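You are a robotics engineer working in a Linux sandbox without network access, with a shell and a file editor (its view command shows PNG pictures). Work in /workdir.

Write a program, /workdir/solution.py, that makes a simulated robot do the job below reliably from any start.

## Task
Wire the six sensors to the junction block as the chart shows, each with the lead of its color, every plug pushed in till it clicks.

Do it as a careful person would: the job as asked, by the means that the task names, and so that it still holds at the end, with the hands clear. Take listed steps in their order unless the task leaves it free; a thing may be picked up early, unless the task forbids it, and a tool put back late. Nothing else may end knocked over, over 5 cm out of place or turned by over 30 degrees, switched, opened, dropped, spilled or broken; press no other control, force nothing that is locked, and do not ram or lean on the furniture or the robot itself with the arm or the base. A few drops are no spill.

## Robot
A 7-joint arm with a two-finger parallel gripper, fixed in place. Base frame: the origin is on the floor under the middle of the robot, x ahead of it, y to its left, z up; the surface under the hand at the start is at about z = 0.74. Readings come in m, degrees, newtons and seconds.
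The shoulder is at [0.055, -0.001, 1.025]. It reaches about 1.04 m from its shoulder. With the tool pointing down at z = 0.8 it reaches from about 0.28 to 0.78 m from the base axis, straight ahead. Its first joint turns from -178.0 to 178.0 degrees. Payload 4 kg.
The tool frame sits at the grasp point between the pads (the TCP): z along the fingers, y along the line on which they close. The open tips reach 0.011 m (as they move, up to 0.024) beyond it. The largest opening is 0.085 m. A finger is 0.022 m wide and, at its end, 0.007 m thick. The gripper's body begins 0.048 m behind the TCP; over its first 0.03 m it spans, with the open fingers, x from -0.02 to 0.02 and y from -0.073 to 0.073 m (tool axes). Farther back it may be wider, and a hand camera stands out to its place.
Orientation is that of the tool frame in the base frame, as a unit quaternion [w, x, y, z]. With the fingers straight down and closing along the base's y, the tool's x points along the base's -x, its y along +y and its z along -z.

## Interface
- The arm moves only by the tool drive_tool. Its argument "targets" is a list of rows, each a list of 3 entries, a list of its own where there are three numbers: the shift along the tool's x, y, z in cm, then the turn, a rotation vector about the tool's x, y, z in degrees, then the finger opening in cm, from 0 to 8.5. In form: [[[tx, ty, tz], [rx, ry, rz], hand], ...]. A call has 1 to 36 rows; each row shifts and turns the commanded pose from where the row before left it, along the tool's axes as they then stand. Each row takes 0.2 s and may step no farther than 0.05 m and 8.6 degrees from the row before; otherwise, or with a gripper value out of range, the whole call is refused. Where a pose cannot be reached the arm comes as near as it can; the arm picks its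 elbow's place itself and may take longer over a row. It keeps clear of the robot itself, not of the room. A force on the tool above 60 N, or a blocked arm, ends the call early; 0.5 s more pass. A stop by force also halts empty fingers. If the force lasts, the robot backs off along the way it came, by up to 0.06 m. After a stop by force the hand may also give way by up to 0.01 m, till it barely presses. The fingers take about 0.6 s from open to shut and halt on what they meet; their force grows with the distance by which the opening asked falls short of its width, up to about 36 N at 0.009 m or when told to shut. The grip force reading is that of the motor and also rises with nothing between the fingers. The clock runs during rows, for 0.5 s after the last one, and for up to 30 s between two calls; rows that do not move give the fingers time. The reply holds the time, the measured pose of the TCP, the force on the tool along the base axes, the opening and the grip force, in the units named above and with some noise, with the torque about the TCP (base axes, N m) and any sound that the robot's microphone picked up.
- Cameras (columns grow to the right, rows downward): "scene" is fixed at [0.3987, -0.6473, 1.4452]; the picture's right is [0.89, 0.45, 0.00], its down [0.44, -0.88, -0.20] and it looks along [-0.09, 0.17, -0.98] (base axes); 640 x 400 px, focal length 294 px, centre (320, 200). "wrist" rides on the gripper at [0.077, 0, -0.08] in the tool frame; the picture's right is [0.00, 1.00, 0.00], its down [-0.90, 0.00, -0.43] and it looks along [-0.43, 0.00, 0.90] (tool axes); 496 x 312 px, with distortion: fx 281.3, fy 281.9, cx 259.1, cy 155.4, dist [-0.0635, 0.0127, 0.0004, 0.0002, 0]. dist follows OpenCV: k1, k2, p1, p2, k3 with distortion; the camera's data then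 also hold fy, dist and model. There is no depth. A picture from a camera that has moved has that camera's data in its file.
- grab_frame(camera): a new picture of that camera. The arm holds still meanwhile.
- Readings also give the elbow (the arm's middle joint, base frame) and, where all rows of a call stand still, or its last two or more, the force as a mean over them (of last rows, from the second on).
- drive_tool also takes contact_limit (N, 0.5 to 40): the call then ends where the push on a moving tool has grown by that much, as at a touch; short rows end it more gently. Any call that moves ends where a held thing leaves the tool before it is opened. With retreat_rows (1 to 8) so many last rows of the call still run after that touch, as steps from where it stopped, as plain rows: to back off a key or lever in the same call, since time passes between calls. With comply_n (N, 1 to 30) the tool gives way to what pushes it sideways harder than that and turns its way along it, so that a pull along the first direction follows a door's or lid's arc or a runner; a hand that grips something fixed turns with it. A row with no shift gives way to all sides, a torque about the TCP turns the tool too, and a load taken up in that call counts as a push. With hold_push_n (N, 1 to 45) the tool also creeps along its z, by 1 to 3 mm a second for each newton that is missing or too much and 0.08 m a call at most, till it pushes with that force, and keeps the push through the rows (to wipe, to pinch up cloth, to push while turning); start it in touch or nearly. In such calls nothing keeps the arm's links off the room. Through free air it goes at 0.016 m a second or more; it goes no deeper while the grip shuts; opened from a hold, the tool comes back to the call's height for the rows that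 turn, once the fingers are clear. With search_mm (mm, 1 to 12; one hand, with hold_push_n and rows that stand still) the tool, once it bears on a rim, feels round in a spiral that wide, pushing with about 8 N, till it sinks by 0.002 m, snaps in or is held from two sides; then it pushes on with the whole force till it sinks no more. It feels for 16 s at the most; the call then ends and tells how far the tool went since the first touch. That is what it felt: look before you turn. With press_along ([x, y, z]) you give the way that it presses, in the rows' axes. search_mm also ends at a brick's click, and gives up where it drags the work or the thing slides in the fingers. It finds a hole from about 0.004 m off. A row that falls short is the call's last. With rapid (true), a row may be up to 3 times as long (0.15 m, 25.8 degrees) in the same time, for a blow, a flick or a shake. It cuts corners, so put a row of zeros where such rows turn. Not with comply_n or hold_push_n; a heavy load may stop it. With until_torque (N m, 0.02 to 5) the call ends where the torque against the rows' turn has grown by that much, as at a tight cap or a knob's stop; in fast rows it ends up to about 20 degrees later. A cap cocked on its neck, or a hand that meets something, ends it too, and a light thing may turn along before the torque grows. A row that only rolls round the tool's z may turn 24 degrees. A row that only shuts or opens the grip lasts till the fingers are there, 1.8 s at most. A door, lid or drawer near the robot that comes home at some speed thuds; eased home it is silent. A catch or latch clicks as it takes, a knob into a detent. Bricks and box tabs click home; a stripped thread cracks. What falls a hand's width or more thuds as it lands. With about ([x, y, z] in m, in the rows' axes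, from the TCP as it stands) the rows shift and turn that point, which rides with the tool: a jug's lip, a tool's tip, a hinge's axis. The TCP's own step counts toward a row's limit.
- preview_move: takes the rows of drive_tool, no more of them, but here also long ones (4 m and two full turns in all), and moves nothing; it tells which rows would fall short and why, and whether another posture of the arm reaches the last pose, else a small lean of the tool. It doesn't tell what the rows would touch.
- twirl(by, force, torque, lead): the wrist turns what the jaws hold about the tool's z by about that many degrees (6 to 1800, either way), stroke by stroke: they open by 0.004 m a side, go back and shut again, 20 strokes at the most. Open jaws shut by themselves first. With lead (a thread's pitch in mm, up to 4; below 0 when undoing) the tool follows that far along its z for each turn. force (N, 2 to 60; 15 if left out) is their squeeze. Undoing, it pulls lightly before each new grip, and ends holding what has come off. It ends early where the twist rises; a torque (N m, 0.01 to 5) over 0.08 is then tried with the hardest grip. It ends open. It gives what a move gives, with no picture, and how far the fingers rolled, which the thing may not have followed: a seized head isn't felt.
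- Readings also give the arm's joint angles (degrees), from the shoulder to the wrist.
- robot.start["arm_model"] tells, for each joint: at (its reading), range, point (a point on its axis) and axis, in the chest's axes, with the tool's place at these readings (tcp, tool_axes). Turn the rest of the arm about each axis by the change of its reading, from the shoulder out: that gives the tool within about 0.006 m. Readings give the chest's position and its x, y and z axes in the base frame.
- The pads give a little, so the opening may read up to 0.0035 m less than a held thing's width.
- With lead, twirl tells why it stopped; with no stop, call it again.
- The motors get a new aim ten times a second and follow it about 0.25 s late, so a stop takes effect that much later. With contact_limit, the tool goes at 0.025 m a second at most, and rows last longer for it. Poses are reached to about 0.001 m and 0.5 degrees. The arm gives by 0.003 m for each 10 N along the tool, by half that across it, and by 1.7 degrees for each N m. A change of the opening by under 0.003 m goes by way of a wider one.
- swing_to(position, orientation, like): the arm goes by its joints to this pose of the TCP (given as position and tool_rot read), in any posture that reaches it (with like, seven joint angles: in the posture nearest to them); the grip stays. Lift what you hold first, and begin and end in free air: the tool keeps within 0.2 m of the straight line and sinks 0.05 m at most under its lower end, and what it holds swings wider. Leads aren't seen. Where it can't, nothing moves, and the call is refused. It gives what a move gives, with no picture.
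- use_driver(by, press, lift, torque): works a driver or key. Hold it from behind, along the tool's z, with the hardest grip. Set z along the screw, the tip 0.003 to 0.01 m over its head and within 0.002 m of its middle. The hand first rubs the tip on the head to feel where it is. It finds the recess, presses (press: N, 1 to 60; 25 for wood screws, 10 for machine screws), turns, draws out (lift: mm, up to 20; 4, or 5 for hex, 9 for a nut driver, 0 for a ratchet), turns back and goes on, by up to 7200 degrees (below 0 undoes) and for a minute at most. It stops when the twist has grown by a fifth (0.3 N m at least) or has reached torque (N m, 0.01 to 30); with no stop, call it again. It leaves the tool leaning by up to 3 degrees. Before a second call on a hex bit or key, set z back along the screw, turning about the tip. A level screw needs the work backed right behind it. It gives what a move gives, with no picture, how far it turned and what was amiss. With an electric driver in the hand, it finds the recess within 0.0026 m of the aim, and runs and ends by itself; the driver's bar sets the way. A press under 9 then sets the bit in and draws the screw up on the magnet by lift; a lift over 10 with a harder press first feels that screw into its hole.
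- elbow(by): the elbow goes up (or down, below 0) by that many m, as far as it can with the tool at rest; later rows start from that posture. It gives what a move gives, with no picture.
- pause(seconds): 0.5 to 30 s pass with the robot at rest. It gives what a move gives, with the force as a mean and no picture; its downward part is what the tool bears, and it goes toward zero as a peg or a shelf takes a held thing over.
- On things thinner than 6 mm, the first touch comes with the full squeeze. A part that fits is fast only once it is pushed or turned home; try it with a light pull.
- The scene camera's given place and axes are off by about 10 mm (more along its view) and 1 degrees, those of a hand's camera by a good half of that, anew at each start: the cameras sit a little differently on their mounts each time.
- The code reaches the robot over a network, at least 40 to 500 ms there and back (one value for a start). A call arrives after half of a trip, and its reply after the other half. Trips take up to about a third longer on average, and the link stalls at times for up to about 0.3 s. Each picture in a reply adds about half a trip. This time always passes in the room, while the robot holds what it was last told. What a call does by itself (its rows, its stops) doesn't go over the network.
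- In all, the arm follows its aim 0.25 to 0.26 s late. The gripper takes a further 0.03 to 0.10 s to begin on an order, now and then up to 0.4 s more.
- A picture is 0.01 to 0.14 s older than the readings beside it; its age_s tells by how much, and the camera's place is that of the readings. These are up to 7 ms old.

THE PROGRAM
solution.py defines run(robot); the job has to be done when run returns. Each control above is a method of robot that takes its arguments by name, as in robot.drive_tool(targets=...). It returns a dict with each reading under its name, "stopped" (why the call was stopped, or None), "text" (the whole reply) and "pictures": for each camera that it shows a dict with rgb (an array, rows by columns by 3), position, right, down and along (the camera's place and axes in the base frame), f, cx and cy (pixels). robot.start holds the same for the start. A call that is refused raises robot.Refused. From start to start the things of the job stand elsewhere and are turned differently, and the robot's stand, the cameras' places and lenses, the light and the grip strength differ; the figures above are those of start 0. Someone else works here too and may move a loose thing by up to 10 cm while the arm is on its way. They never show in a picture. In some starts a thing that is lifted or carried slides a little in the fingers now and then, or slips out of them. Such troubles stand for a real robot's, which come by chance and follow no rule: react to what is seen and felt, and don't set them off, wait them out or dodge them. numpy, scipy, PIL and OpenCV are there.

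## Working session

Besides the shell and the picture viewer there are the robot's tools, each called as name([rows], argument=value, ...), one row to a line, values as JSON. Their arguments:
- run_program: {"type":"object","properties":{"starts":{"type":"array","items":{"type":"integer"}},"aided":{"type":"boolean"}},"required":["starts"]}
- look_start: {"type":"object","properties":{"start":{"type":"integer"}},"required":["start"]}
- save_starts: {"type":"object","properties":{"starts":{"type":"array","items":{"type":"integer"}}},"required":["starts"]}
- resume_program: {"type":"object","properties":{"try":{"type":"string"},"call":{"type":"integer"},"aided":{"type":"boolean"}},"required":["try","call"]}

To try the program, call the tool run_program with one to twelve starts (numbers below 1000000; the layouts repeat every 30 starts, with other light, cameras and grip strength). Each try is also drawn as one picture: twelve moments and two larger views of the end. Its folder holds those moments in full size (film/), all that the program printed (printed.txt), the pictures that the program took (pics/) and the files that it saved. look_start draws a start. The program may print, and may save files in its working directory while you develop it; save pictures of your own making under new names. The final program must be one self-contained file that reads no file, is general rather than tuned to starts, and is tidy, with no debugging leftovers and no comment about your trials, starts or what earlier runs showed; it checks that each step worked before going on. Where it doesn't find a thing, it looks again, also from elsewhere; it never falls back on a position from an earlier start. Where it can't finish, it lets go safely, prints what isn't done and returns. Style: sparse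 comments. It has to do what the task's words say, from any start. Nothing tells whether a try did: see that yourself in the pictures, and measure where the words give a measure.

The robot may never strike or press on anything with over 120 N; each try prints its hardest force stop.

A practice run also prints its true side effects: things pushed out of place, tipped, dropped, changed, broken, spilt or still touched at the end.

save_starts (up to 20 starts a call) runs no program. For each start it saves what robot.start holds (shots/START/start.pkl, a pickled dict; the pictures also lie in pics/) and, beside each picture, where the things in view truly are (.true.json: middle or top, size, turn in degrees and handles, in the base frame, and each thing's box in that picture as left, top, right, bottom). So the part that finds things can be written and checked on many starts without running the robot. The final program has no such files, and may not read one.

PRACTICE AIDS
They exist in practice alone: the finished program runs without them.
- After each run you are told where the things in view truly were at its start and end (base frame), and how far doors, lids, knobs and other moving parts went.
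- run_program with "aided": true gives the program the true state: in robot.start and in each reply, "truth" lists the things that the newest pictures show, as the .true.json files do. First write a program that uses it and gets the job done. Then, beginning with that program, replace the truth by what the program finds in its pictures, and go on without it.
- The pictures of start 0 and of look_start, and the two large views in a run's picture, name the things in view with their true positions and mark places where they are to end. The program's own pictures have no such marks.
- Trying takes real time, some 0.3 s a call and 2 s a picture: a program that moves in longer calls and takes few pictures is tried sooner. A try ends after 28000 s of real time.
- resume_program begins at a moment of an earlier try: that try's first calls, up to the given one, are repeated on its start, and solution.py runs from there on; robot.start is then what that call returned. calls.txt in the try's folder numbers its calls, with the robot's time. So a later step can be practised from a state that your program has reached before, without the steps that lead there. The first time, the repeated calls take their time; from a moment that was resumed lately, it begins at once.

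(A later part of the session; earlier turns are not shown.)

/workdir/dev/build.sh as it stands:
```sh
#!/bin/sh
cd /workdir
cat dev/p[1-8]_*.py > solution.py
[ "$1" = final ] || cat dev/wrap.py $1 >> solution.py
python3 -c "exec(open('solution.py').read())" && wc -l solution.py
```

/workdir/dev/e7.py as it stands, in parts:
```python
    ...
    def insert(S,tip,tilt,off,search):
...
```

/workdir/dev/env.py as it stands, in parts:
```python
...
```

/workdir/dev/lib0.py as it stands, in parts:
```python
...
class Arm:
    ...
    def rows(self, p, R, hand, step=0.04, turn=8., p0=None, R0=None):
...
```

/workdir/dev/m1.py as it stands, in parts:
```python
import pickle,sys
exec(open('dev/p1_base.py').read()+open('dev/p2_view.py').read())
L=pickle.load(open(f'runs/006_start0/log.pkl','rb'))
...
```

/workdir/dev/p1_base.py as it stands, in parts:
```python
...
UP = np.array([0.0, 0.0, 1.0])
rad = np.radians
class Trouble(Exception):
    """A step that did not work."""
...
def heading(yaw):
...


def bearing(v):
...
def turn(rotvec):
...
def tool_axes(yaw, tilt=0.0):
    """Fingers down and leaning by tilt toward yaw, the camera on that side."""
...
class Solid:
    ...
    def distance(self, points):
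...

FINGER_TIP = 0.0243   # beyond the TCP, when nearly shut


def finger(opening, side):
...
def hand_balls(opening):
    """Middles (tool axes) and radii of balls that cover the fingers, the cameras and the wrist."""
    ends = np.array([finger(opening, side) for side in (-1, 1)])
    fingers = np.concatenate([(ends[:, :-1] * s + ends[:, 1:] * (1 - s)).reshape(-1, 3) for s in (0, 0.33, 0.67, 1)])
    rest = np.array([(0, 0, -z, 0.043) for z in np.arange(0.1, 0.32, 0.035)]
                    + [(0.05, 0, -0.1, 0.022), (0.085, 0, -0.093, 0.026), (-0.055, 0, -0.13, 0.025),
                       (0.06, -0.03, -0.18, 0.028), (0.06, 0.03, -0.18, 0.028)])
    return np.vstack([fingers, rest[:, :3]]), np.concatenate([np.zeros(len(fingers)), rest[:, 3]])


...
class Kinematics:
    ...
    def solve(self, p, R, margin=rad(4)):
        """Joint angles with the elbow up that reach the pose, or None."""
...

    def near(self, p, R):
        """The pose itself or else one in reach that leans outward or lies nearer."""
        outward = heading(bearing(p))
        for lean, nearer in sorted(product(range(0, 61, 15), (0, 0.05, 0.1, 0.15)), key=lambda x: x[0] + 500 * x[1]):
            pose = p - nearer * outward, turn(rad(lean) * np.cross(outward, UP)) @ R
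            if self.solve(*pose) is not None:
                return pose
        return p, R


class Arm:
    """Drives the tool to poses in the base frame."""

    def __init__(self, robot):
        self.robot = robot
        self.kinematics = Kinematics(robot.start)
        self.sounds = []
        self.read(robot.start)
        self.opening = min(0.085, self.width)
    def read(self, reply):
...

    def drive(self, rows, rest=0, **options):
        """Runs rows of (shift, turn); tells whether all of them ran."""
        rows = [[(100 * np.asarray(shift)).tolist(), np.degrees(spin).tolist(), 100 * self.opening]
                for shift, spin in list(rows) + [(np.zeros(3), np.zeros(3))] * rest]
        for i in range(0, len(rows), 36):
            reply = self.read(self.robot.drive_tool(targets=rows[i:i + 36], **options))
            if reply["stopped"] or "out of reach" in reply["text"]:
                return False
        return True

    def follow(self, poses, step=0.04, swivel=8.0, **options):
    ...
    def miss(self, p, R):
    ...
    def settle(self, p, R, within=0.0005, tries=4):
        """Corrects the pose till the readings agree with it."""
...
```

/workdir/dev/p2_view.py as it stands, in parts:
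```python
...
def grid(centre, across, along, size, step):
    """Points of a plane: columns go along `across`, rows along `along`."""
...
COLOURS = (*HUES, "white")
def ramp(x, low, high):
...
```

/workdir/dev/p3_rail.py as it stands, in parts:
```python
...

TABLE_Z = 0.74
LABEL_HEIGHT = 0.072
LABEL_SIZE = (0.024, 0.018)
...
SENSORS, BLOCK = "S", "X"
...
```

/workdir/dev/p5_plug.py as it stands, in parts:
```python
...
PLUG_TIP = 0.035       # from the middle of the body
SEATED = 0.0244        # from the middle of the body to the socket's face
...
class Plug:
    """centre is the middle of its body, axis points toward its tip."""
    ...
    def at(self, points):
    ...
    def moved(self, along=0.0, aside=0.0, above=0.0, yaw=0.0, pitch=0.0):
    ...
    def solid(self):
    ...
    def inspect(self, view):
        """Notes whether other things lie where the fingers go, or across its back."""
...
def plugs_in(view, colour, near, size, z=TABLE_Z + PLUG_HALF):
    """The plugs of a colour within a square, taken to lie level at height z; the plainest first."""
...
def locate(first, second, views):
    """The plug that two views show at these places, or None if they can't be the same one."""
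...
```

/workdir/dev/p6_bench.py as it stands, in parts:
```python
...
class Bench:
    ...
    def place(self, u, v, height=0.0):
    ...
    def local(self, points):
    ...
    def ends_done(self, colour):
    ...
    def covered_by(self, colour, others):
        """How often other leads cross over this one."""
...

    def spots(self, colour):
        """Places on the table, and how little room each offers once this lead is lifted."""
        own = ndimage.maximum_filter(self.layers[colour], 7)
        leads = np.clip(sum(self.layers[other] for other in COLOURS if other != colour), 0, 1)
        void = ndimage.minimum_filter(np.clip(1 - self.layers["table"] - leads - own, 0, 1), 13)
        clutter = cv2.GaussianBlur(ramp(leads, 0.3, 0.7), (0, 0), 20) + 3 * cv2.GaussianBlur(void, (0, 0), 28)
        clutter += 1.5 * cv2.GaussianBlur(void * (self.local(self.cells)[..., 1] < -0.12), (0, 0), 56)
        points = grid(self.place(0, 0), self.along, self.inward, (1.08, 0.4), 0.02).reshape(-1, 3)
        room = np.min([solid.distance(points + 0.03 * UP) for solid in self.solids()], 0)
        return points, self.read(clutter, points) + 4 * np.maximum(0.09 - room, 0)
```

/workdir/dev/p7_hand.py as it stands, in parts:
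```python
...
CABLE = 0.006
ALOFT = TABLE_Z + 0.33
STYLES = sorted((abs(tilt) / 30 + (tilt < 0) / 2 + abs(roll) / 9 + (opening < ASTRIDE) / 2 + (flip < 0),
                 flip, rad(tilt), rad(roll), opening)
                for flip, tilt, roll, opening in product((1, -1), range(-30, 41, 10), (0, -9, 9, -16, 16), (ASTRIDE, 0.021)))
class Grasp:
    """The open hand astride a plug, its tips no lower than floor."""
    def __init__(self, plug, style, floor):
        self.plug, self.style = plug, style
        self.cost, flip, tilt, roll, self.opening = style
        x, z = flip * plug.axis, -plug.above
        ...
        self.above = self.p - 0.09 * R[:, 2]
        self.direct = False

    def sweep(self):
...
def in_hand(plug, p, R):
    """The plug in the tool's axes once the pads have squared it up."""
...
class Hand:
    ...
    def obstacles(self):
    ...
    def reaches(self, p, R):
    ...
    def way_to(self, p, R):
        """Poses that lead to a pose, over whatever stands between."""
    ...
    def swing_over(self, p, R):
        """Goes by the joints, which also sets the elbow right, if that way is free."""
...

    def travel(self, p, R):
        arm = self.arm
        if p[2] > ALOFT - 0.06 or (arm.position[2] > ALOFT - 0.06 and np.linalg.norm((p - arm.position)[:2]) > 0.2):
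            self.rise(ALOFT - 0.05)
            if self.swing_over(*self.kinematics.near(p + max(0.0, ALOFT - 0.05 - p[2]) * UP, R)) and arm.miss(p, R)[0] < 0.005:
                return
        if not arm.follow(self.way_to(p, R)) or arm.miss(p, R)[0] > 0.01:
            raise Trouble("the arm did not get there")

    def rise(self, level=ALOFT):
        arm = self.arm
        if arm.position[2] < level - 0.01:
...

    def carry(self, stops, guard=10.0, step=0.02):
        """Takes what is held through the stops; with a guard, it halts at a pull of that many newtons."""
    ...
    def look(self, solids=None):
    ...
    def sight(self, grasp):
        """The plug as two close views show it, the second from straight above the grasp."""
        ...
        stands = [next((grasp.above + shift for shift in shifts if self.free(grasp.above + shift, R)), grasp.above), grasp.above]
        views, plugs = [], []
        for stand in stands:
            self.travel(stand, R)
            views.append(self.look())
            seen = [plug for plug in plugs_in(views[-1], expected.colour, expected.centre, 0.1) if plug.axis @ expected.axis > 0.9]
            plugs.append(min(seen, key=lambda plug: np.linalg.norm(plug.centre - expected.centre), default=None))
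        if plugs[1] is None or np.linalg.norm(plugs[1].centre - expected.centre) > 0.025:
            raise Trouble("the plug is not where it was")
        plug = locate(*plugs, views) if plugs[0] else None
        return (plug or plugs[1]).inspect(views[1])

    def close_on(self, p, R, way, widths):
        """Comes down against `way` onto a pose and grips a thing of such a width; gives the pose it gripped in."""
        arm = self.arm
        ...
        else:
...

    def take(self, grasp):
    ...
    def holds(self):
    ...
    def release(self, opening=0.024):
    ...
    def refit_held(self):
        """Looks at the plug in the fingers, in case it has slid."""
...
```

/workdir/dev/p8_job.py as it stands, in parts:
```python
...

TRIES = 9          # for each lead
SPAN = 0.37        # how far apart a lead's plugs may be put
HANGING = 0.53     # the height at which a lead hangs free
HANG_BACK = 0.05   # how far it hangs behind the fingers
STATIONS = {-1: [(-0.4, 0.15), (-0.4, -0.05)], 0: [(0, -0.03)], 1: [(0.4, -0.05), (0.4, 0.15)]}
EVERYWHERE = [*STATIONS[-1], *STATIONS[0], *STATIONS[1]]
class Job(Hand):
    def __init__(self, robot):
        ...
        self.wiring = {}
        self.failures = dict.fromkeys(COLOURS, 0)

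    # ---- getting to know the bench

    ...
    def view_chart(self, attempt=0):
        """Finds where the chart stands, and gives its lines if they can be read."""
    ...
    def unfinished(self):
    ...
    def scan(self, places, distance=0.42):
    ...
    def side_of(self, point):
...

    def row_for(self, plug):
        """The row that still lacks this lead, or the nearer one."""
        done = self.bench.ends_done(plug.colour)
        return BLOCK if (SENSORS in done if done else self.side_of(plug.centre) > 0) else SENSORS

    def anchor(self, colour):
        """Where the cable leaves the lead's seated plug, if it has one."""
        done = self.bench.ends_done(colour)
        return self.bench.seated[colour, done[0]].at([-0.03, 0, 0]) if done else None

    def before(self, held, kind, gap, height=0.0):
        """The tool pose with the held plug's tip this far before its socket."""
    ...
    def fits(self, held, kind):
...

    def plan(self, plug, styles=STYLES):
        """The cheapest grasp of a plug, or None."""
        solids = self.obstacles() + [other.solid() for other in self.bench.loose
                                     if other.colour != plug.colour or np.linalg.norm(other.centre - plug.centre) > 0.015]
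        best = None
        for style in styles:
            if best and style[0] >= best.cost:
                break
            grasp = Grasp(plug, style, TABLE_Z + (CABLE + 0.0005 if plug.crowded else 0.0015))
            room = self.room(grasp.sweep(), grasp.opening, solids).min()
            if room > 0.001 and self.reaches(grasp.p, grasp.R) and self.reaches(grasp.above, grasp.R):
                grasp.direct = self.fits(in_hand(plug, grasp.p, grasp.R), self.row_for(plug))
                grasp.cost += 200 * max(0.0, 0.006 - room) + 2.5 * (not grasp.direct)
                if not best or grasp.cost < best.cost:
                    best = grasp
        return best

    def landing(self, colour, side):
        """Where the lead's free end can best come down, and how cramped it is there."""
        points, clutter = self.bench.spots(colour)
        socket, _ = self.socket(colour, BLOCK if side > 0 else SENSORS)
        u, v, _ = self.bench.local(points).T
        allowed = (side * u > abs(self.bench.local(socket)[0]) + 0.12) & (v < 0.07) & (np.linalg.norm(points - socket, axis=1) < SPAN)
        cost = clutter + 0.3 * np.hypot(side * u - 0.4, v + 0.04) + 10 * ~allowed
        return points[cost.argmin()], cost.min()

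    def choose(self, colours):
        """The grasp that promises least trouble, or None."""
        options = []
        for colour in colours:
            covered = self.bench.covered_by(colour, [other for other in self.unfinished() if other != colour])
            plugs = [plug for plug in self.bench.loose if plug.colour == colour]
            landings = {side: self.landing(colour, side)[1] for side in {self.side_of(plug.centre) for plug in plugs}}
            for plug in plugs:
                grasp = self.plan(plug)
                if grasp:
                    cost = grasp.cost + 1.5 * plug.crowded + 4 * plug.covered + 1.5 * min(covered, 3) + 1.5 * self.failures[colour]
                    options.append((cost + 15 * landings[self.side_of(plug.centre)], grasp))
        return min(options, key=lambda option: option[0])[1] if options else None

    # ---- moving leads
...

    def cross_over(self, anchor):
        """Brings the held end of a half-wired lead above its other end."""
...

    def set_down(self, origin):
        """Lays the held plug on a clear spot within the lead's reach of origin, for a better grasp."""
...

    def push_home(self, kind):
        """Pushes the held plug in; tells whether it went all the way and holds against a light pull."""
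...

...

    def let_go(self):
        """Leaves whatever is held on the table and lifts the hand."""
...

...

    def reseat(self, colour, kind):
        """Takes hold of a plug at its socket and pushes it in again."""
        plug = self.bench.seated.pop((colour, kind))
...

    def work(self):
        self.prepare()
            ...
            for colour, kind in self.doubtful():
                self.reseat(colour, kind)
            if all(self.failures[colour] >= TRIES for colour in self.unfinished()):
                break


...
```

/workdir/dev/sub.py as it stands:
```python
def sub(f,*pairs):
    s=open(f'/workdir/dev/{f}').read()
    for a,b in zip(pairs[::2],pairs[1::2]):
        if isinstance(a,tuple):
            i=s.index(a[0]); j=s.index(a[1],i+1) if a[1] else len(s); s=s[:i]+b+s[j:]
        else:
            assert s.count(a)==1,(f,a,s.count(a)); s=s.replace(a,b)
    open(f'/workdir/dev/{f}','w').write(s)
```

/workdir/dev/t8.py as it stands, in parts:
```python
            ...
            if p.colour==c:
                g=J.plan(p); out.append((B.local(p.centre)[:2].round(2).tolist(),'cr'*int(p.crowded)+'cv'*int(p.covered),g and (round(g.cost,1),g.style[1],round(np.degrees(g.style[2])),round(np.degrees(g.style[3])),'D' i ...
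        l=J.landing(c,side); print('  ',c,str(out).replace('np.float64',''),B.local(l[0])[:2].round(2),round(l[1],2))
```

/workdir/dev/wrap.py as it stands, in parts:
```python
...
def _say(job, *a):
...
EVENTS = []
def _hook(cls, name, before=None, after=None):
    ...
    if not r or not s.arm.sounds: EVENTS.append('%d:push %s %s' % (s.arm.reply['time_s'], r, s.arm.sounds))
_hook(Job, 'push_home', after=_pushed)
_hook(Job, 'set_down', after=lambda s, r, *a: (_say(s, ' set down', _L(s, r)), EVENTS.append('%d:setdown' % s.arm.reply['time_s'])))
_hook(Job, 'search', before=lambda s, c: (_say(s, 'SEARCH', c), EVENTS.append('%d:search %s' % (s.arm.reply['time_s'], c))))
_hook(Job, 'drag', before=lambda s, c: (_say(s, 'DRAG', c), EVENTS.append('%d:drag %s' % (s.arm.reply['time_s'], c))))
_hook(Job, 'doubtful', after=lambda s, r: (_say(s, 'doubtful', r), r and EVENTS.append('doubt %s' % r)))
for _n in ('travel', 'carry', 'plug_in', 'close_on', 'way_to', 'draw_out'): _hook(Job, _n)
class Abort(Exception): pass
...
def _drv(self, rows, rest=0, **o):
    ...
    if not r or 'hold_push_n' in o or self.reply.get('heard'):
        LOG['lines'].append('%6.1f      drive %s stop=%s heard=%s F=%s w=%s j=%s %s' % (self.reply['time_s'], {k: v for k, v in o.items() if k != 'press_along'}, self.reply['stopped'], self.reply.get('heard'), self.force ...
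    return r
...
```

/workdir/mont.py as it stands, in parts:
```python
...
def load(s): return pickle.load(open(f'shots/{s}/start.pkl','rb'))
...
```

```bash
cd /workdir/dev; python3 - <<'E'
from sub import sub
sub('p1_base.py',
'''    fingers = np.concatenate([(ends[:, :-1] * s + ends[:, 1:] * (1 - s)).reshape(-1, 3) for s in (0, 0.33, 0.67, 1)])
''','''    cuts = np.concatenate([ends[:, :-1] * s + ends[:, 1:] * (1 - s) for s in np.linspace(0, 1, 5)])
    rim = [np.outer((a, 1 - a), (b, 1 - b)).ravel() for a, b in product(np.linspace(0, 1, 5), (0, 0.5, 1)) if a % 1 * (b % 1) == 0]
    fingers = (np.array(rim) @ cuts).reshape(-1, 3)
''',
'''FINGER_TIP = 0.0243   # beyond the TCP, when nearly shut
''','''FINGER_TIP = 0.0243   # beyond the TCP, when nearly shut
TABLE_Z = 0.74
''',
('''    def near(self, p, R):''','''class Arm:'''),
'''    @staticmethod
    def stable(q):
        """Whether the elbow is up and ahead of the shoulder; rows keep such a posture."""
        return q is not None and q[1] > rad(7) and abs(q[2]) < rad(75)

    def near(self, p, R):
        """The pose itself or else one close to it that a stable posture reaches."""
        outward = heading(bearing(p))
        way = 1 if p @ outward > 0.6 else -1
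        shifts = (0, 0.05, 0.1, 0.15) if way > 0 or p[2] > TABLE_Z + 0.3 else (0,)
        for lean, nearer in sorted(product(range(0, 61, 10), shifts), key=lambda x: x[0] + 500 * x[1]):
            pose = p - way * nearer * outward, turn(way * rad(lean) * np.cross(outward, UP)) @ R
            if self.stable(self.solve(*pose)):
                return pose
        return p, R


''')
sub('p3_rail.py','TABLE_Z = 0.74\n','')
sub('p7_hand.py',
('''    def travel(self, p, R):''','''    def rise('''),
'''    def travel(self, p, R):
        arm, kinematics = self.arm, self.kinematics
        if not kinematics.stable(arm.joints) or not kinematics.stable(kinematics.solve(p, R)) and p[2] > ALOFT - 0.06:
            self.rise(ALOFT - 0.05)
            over = (p, R) if p[2] > ALOFT - 0.06 else kinematics.near(p + (ALOFT - 0.05 - p[2]) * UP, R)
            if self.swing_over(*over) and arm.miss(p, R)[0] < 0.005:
                return
        if not arm.follow(self.way_to(p, R)) or arm.miss(p, R)[0] > 0.01:
            raise Trouble("the arm did not get there")

''')
E
python3 - <<'E'
import sys,time; sys.path.insert(0,'/workdir/dev')
import os; os.chdir('/workdir')
from env import *
m,r=hand_balls(0.026); print(m.shape)
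K=Kinematics(pickle.load(open('shots/0/start.pkl','rb')))
for r,z,l in ((0.47,1.34,20),(0.45,1.34,20),(0.5,1.34,20),(0.5,1.27,40),(0.55,1.27,40),(0.58,1.27,40),(0.61,1.27,40),(0.58,1.27,60),(0.61,1.27,60),(0.63,1.27,60),(0.8,1.27,40),(0.9,1.27,40),(0.9,1.27,60),(0.39,0.94,20)):
    t=time.time(); p,R=K.near(np.array([r,0,z]),tool_axes(0,rad(l))); print(r,z,l,p.round(2),round(np.degrees(np.arcsin(R[2,0]))),np.degrees(K.solve(p,R)).round(),round(time.time()-t,2))
E
```

```text
(492, 3)
0.47 1.34 20 [0.47 0.   1.34] 20 [ -0.   7.   0.  46.  -0. 107.   0.] 0.0
0.45 1.34 20 [0.5  0.   1.34] 20 [ -0.  12.   0.  40.  -0. 108.   0.] 0.03
0.5 1.34 20 [0.5  0.   1.34] 20 [ -0.  12.   0.  40.  -0. 108.   0.] 0.0
0.5 1.27 40 [0.5  0.   1.27] 10 [ -0.  15.   0.  48.  -0. 107.   0.] 0.01
0.55 1.27 40 [0.55 0.   1.27] 20 [-0. 13.  0. 53. -0. 94.  0.] 0.01
0.58 1.27 40 [0.58 0.   1.27] 30 [-0.  9. -0. 63. -0. 78.  0.] 0.0
0.61 1.27 40 [0.61 0.   1.27] 40 [-0.  6. -0. 72. -0. 62.  0.] 0.09
0.58 1.27 60 [0.58 0.   1.27] 30 [-0.  9. -0. 63. -0. 78.  0.] 0.01
0.61 1.27 60 [0.61 0.   1.27] 70 [ -0.  13.  -0. 136.   0. -79.  -0.] 0.02
0.63 1.27 60 [0.63 0.   1.27] 70 [ -0.  15.  -0. 132.   0. -78.  -0.] 0.02
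0.8 1.27 40 [0.8  0.   1.27] 40 [-0. 40.  0. 19. -0. 81.  0.] 0.0
0.9 1.27 40 [0.9  0.   1.27] 60 [-0. 39.  0. 37. -0. 44.  0.] 0.03
0.9 1.27 60 [0.9  0.   1.27] 60 [-0. 39.  0. 37. -0. 44.  0.] 0.0
0.39 0.94 20 [0.39 0.   0.94] 0 [ -0.  11.  -0. 116.   0.  53.   0.] 0.0
```

```bash
cd /workdir/dev; python3 - <<'E'
from sub import sub
sub('p1_base.py',
('''        way = 1 if p @ outward''','''            if self.stable(self.solve(*pose))'''),
'''        shifts = (0, -0.05, -0.1, -0.15) + (0.05, 0.1) * bool(p[2] > TABLE_Z + 0.3)
        for lean, shift in sorted(product(range(-60, 61, 10), shifts), key=lambda x: abs(x[0]) + 500 * abs(x[1])):
            pose = p + shift * outward, turn(rad(lean) * np.cross(outward, UP)) @ R
''')
sub('p7_hand.py',
'''        self.direct = False
''','''        self.depth = (plug.centre - self.p) @ R[:, 2]
        self.direct = False
''')
sub('p8_job.py',
('''TRIES = 9''','''STATIONS = '''),
'''TRIES = 9          # for each lead
SPAN = 0.37        # how far apart a lead's plugs may be put
HANGING = 0.53     # the height at which a lead hangs free
''',
'''        self.failures = dict.fromkeys(COLOURS, 0)
''','''        self.failures = dict.fromkeys(COLOURS, 0)
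        self.missed = []   # places where a plug could not be taken
''',
('''    def row_for(self, plug):''','''    def anchor('''),
'''    def row_for(self, plug):
        """The row that still lacks this lead, or else the one on the side to which its other end curls."""
        done = self.bench.ends_done(plug.colour)
        if done:
            return BLOCK if SENSORS in done else SENSORS
        twins = [other.centre - plug.centre for other in self.bench.loose
                 if other.colour == plug.colour and 0.015 < np.linalg.norm(other.centre - plug.centre) < 0.2]
        return BLOCK if (twins[0] @ plug.aside < 0 if twins else self.side_of(plug.centre) > 0) else SENSORS

''',
('''    def plan(self, plug''','''    def cross_over('''),
'''    def plan(self, plug, styles=STYLES):
        """The cheapest grasp of a plug, or None; it gets more wary with each miss at that place."""
        solids = self.obstacles() + [other.solid() for other in self.bench.loose
                                     if other.colour != plug.colour or np.linalg.norm(other.centre - plug.centre) > 0.015]
        misses = sum(np.linalg.norm(plug.centre - place) < 0.015 for place in self.missed)
        floor = TABLE_Z + (CABLE + 0.0005 if plug.crowded and misses else 0.0015)
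        best = None
        for style in styles if misses < 3 else ():
            if best and style[0] >= best.cost:
                break
            grasp = Grasp(plug, style, floor)
            room = self.room(grasp.sweep(), grasp.opening, solids).min() - 0.002 * misses
            if room > 0.001 and grasp.depth < 0.027 and self.reaches(grasp.p, grasp.R) and self.reaches(grasp.above, grasp.R):
                grasp.direct = self.fits(in_hand(plug, grasp.p, grasp.R), self.row_for(plug))
                grasp.cost += 200 * max(0.0, 0.006 - room) + 2.5 * (not grasp.direct) + 2 * misses
                if not best or grasp.cost < best.cost:
                    best = grasp
        return best

    def landing(self, colour, kind):
        """Where the free end can best come down while the other goes to this row, and how cramped it is there."""
        bench, side = self.bench, SIDES[kind]
        first = side * bench.local(self.socket(colour, kind)[0])[0]
        clutter = bench.clutter(colour)
        options = []
        for u, v in product(np.arange(max(0.4, first + 0.2), min(0.49, first + 0.4), 0.01), np.arange(-0.05, 0.031, 0.01)):
            trail = [(u + 0.04, v + 0.04), (u, v), (u + 0.02, v - 0.05), (0.75 * u + 0.25 * first, v - 0.09)]
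            cramped = bench.read(clutter, np.array([bench.place(side * a, b) for a, b in trail])).mean()
            options.append((cramped + 0.3 * np.hypot(u - 0.42, v), side * u, v))
        cost, u, v = min(options)
        return bench.place(u, v), cost

    def choose(self, colours):
        """The grasp that promises least trouble, or None."""
        options = []
        for colour in colours:
            covered = self.bench.covered_by(colour, [other for other in self.unfinished() if other != colour])
            for plug in self.bench.loose:
                grasp = plug.colour == colour and self.plan(plug)
                if grasp:
                    cost = grasp.cost + 1.5 * plug.crowded + 4 * plug.covered + 1.5 * min(covered, 3) + 1.5 * self.failures[colour]
                    if not self.bench.ends_done(colour):
                        kind = self.row_for(plug)
                        cost += 15 * self.landing(colour, kind)[1] + 2.5 * (SIDES[kind] != self.side_of(plug.centre))
                    options.append((cost, grasp))
        return min(options, key=lambda option: option[0])[1] if options else None

    # ---- moving leads

    def hang_and_lay(self, spot, kind, lean):
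        """Lifts the held lead clear and lowers its free end onto the spot, with its bend toward the robot."""
        arm, bench, side = self.arm, self.bench, SIDES[kind]
        u, v, _ = bench.local(spot)
        first = bench.local(self.socket(self.held.colour, kind)[0])[0]

        def pose(u, v, height, pitch, yaw):
            return bench.place(u, v, height), tool_axes(bench.yaw + side * rad(yaw), lean + rad(pitch))

        top = arm.position + (TABLE_Z + HANGING - arm.position[2]) * UP, tool_axes(bearing(arm.position), lean + rad(40))
        self.carry([(arm.position + 0.1 * UP, arm.axes), top])
        if self.side_of(arm.position) != side:
            self.carry([pose(way * side * 0.28, 0, HANGING + 0.07, 25, 0) for way in (-1, 1)], guard=None, step=0.016)
        self.carry([pose(u, v, HANGING, 40, 35)], guard=None, step=0.012)
        arm.drive([], rest=5)
        self.carry([pose(u - side * 0.05, v - 0.02, 0.3, 40, 35)], guard=None, step=0.012)
        self.carry([pose(first + side * 0.08, -0.08, 0.2, 0, 17)], guard=None)

''',
('''    def push_home(self''','''    def let_go('''),
'''    def line_up(self, kind):
        """Brings the held plug before its socket, looking till it is found where it is thought to be."""
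        for _ in range(3):
            tip = self.held.at([PLUG_TIP, 0, 0])
            self.carry([self.before(self.held, kind, 0.025, 0.02)])
            self.refit_held()
            if not self.fits(self.held, kind):
                raise Trouble("the plug has turned in the fingers")
            if np.linalg.norm(self.held.at([PLUG_TIP, 0, 0]) - tip) < 0.003:
                break
        self.carry([self.before(self.held, kind, 0.012)])
        self.arm.settle(*self.before(self.held, kind, 0.004))

    def push_home(self, kind):
        """Pushes the held plug in; tells whether it clicked."""
        arm = self.arm
        inward = self.bench.rows[kind].inward
        home, _ = self.before(self.held, kind, SEATED - PLUG_TIP)
        along = (arm.axes.T @ inward).tolist()
        arm.sounds.clear()
        arm.drive([], rest=3, hold_push_n=24, search_mm=6, press_along=along)
        if not arm.clicked() and (home - arm.position) @ inward < 0.008:
            arm.drive([], rest=8, hold_push_n=30, press_along=along)
        arm.drive([], rest=2)
        return arm.clicked()

    def stays(self, kind):
        """Whether the held plug holds in its socket against a light pull."""
        arm, inward, pushed = self.arm, self.bench.rows[kind].inward, self.arm.position
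        if self.holds():
            arm.shift(-0.01 * inward, step=0.0007, contact_limit=5 + max(0.0, -arm.force @ inward))
        return self.holds() and (pushed - arm.position) @ inward < 0.003

    def seat(self, kind, regripped=False):
        """Pushes the held plug in and lets go if it stays; one that stays without a click is pushed once more."""
        colour = self.held.colour
        socket, inward = self.socket(colour, kind)
        clicked = self.push_home(kind)
        if not self.stays(kind):
            self.arm.shift(-0.025 * inward, step=0.003, contact_limit=20)
            return False
        self.bench.seated[colour, kind] = Plug(colour, socket - SEATED * inward, inward)
        self.release()
        return clicked or regripped or self.reseat(colour, kind)

    def reseat(self, colour, kind):
        """Takes a fresh, square hold of a plug in its socket and pushes again."""
        plug = self.bench.seated.pop((colour, kind))
        self.take(Grasp(plug.moved(along=-0.003), STYLES[0], TABLE_Z))
        self.held = self.held.moved(along=0.003)
        return self.seat(kind, regripped=True)

    def plug_in(self, kind):
        for _ in range(3):
            self.line_up(kind)
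            if self.seat(kind):
                return
        raise Trouble("the plug did not go in")

    def pick_up(self, grasp):
        """Looks at the plug again and takes it; gives the grasp used."""
        bench = self.bench
        if bench.chart.solid().distance(grasp.p) < 0.12:
            self.view_chart()
        try:
            plug = self.sight(grasp)
            bench.loose[bench.loose.index(grasp.plug)] = plug
            better = self.plan(plug, [grasp.style]) or self.plan(plug)
            if not better:
                raise Trouble("the plug is hemmed in")
            self.take(better)
        except Trouble:
            self.missed.append(grasp.plug.centre)
            raise
        return better

    def wire(self, grasp):
        """Takes a plug and seats it, or lays it where it can be taken better."""
        bench, colour = self.bench, grasp.plug.colour
        side, kind, anchor = self.side_of(grasp.plug.centre), self.row_for(grasp.plug), self.anchor(colour)
        grasp = self.pick_up(grasp)
        bench.loose = [other for other in bench.loose if other.colour != colour]
        self.missed, places = [], STATIONS[side]
        if anchor is None:
            anchor = self.landing(colour, kind)[0]
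            places = (SIDES[kind] != side) * places + [bench.local(anchor)[:2]]
            self.hang_and_lay(anchor, kind, grasp.style[2])
        elif grasp.direct:
            self.cross_over(anchor)
        else:
            self.carry([(self.arm.position + 0.08 * UP, self.arm.axes)])
        if grasp.direct:
            self.carry([self.before(self.held, kind, 0.05, 0.13), self.before(self.held, kind, 0.03, 0.07)])
            self.plug_in(kind)
        else:
            places = [bench.local(self.set_down(anchor))[:2], *places]
        self.scan(places)

''',
('''    def reseat(self, colour, kind):
        """Takes hold of a plug at its socket''','''    def work('''),'',
'''                self.reseat(colour, kind)
            if all''','''                try:
                    self.reseat(colour, kind) or self.plug_in(kind)
                except Trouble:
                    self.let_go()
            if all''',
'''STATIONS = {''','''SIDES = {SENSORS: -1, BLOCK: 1}
STATIONS = {''')
sub('p1_base.py','''    def drive(self, rows''','''    def clicked(self):
        return any("snap" in sound or "click" in sound for sound in self.sounds)

    def drive(self, rows''')
sub('p6_bench.py',
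('''    def spots(self, colour):''',None),
'''    def clutter(self, colour):
        """A map of how near other leads and the table's edges are once this lead is lifted."""
        own = ndimage.maximum_filter(self.layers[colour], 7)
        leads = np.clip(sum(self.layers[other] for other in COLOURS if other != colour), 0, 1)
        void = ndimage.minimum_filter(np.clip(1 - self.layers["table"] - leads - own, 0, 1), 13)
        return cv2.GaussianBlur(ramp(leads, 0.3, 0.7), (0, 0), 20) + 3 * cv2.GaussianBlur(void, (0, 0), 28)

    def spots(self, colour):
        """Places on the table, and how little room each offers."""
        points = grid(self.place(0, 0), self.along, self.inward, (1.08, 0.4), 0.02).reshape(-1, 3)
        room = np.min([solid.distance(points + 0.03 * UP) for solid in self.solids()], 0)
        forward = np.maximum(-0.06 - self.local(points)[:, 1], 0)
        return points, self.read(self.clutter(colour), points) + 4 * np.maximum(0.09 - room, 0) + 2 * forward
''')
E
sed -i 's/l=J.landing(c,side)/l=J.landing(c,"X" if side>0 else "S")/; s/out.append((B.local/out.append((J.row_for(p),B.local/' t8.py; cd ..; python3 dev/t8.py | cut -c1-190 | head -28
```

```text
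013_start22 {'red': (2, 1, 0), 'orange': (2, 1, 0), 'yellow': (2, 4, 0), 'green': (2, 1, 0), 'blue': (2, 1, 0), 'white': (2, 9, 0)} 7.5 3.2 white
   red [('S', [-0.41, 0.11], 'cr', (0.0, 1, 0, 0, 'D')), ('X', [-0.45, 0.11], '', (0.0, 1, 0, 0, 'D'))] [-0.42  0.  ] 0.0
   orange [('S', [0.45, 0.23], '', (0.7, 1, 20, 0, 'D')), ('X', [0.41, 0.26], '', (0.7, 1, 20, 0, 'D'))] [ 0.44 -0.01] 0.02
   yellow [('S', [0.33, 0.06], '', (0.0, 1, 0, 0, 'D')), ('X', [0.3, 0.09], '', (0.0, 1, 0, 0, 'D'))] [ 0.46 -0.02] 0.02
   green [('S', [-0.51, 0.2], '', (1.3, 1, 10, 9, 'D')), ('X', [-0.55, 0.22], '', ((2.4), 1, 10, 16, 'D'))] [-0.47 -0.04] 0.05
   blue [('X', [-0.39, 0.22], '', (0.3, 1, 10, 0, 'D')), ('S', [-0.35, 0.22], '', (1.7, 1, 20, -9, 'D'))] [-0.47 -0.03] 0.04
   white [('S', [0.37, 0.18], 'cr', (0.3, 1, 10, 0, 'D')), ('X', [0.33, 0.17], '', (0.0, 1, 0, 0, 'D'))] [ 0.44 -0.02] 0.01
014_start2 {'red': (2, 1, 0), 'orange': (2, 1, 0), 'yellow': (2, 6, 0), 'green': (2, 1, 0), 'blue': (2, 1, 0), 'white': (2, 9, 0)} 7.0 1.8 white
   red [('S', [-0.4, 0.25], '', (0.3, 1, 10, 0, 'D')), ('X', [-0.44, 0.27], '', (0.7, 1, 20, 0, 'D'))] [-0.42  0.  ] 0.0
   orange [('X', [0.51, 0.04], '', (0.3, 1, 10, 0, 'D')), ('S', [0.55, 0.02], '', (0.7, 1, 20, 0, 'D'))] [0.44 0.  ] 0.03
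   yellow [('S', [0.31, 0.09], '', (0.0, 1, 0, 0, 'D')), ('X', [0.26, 0.1], '', (0.0, 1, 0, 0, 'D'))] [ 0.42 -0.  ] 0.04
   green [('S', [-0.51, 0.06], 'cr', (0.0, 1, 0, 0, 'D')), ('X', [-0.56, 0.07], '', (0.0, 1, 0, 0, 'D'))] [-0.41 -0.02] 0.01
   blue [('X', [-0.31, 0.24], '', (0.0, 1, 0, 0, 'D')), ('S', [-0.27, 0.23], '', (0.0, 1, 0, 0, 'D'))] [-0.41 -0.02] 0.01
   white [('X', [0.36, 0.11], '', (0.0, 1, 0, 0, 'D')), ('S', [0.41, 0.11], '', (0.3, 1, 10, 0, 'D'))] [ 0.4 -0. ] 0.01
014_start4 {'red': (2, 3, 2), 'orange': (2, 1, 0), 'yellow': (2, 4, 1), 'green': (2, 2, 0), 'blue': (2, 1, 0), 'white': (2, 10, 0)} 6.4 3.4 blue
   red [('S', [-0.44, 0.13], 'cr', (0.0, 1, 0, 0, 'D')), ('X', [-0.48, 0.15], '', (0.3, 1, 10, 0, 'D'))] [-0.42  0.  ] 0.01
   orange [('X', [0.45, 0.25], '', (1.7, 1, 20, -9, 'D')), ('S', [0.5, 0.24], '', ((2.8), 1, 20, -16, 'D'))] [ 0.42 -0.  ] 0.01
   yellow [('S', [0.3, 0.08], '', (0.0, 1, 0, 0, 'D')), ('X', [0.26, 0.09], '', (0.0, 1, 0, 0, 'D'))] [ 0.45 -0.03] 0.02
   green [('S', [-0.41, 0.23], '', (0.3, 1, 10, 0, 'D')), ('X', [-0.45, 0.24], '', (0.7, 1, 20, 0, 'D'))] [-0.41 -0.01] 0.01
   blue [('X', [-0.25, 0.21], '', (0.0, 1, 0, 0, 'D')), ('S', [-0.2, 0.2], '', (0.0, 1, 0, 0, 'D'))] [-0.4  -0.02] 0.02
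   white [('S', [0.39, 0.21], '', (0.3, 1, 10, 0, 'D')), ('X', [0.35, 0.24], '', (0.3, 1, 10, 0, 'D'))] [ 0.45 -0.04] 0.02
014_start7 {'red': (2, 3, 2), 'orange': (2, 2, 0), 'yellow': (2, 1, 0), 'green': (2, 1, 0), 'blue': (2, 1, 0), 'white': (2, 10, 0)} 6.6 6.3 white
   red [('S', [-0.44, 0.12], '', (0.0, 1, 0, 0, 'D')), ('X', [-0.48, 0.13], '', (0.0, 1, 0, 0, 'D'))] [-0.42  0.  ] 0.02
   orange [('X', [0.46, 0.27], '', (3.5, 1, 30, 0, 'I')), ('S', [0.5, 0.25], '', (3.5, 1, 30, 0, 'I'))] [ 0.4  -0.03] 0.04
   yellow [('S', [0.34, 0.18], '', (0.0, 1, 0, 0, 'D')), ('X', [0.29, 0.18], '', ((2.2), 1, 20, 0, 'D'))] [ 0.4  -0.03] 0.03
   green [('S', [-0.51, 0.03], 'cr', (0.0, 1, 0, 0, 'D')), ('X', [-0.55, 0.01], '', (0.0, 1, 0, 0, 'D'))] [-0.41 -0.03] 0.04
   blue [('X', [-0.32, 0.21], '', (0.0, 1, 0, 0, 'D')), ('S', [-0.28, 0.19], '', (0.0, 1, 0, 0, 'D'))] [-0.4  -0.01] 0.04
   white [('X', [0.42, 0.17], '', (0.3, 1, 10, 0, 'D')), ('S', [0.47, 0.17], 'cr', (0.7, 1, 20, 0, 'D'))] [ 0.42 -0.  ] 0.01
```

```bash
cd /workdir/dev; python3 - <<'E'
from sub import sub
sub('p7_hand.py',
('''        views, plugs = [], []
        for stand in stands:''','''    def close_on('''),
'''        views, plugs = [], []
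        for stand in stands:
            self.travel(stand, R)
            views.append(self.look())
            seen = [plug for plug in plugs_in(views[-1], expected.colour, expected.centre, 0.16, expected.centre[2])
                    if plug.axis @ expected.axis > 0.8]
            plugs.append(min(seen, key=lambda plug: np.linalg.norm(plug.centre - expected.centre), default=None))
        if plugs[1] is None:
            raise Trouble("the plug is not where it was")
        plug = locate(*plugs, views) if plugs[0] else None
        return (plug or plugs[1]).inspect(views[1])

''')
sub('p8_job.py',
('''        try:
            plug = self.sight(grasp)''','''    def wire('''),
'''        place = grasp.plug.centre
        try:
            for _ in range(3):
                expected, plug = grasp.plug, self.sight(grasp)
                bench.loose = [other for other in bench.loose if other is not expected
                               and np.linalg.norm(other.centre - plug.centre) > 0.012] + [plug]
                grasp = self.plan(plug, [grasp.style]) or self.plan(plug)
                if not grasp:
                    break
                if np.linalg.norm(plug.centre - expected.centre) < 0.02:
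                    self.take(grasp)
                    return grasp
            raise Trouble("the plug is hemmed in")
        except Trouble:
            self.missed.append(place)
            raise

''',
'''        side, kind, anchor = self.side_of(grasp.plug.centre), self.row_for(grasp.plug), self.anchor(colour)
        grasp = self.pick_up(grasp)
''','''        grasp = self.pick_up(grasp)
        side, kind, anchor = self.side_of(grasp.plug.centre), self.row_for(grasp.plug), self.anchor(colour)
''')
sub('wrap.py',
"_hook(Job, 'push_home', after=_pushed)","_hook(Job, 'push_home', after=_pushed)\n_hook(Job, 'stays', after=lambda s, r, k: r or _say(s, ' did not stay'))\n_hook(Job, 'reseat', before=lambda s, *a: (_say(s, 'RESEAT', a), EVENTS.append('%d:reseat' % s.arm.reply['time_s'])))",
"for _n in ('travel', 'carry', 'plug_in', 'close_on', 'way_to', 'draw_out')","for _n in ('travel', 'carry', 'plug_in', 'close_on', 'way_to', 'draw_out', 'line_up', 'pick_up')",
"""stop=%s heard=%s F=%s w=%s j=%s %s' % (self.reply['time_s'], {k: v for k, v in o.items() if k != 'press_along'}, self.reply['stopped'],""","""stop=%s heard=%s F=%s w=%s j=%s %s' % (self.reply['time_s'], {k: round(float(v)) for k, v in o.items() if k != 'press_along'}, str(self.reply['stopped'])[11:45],""")
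E
cd ..; dev/build.sh
```

```text
1694 solution.py
```

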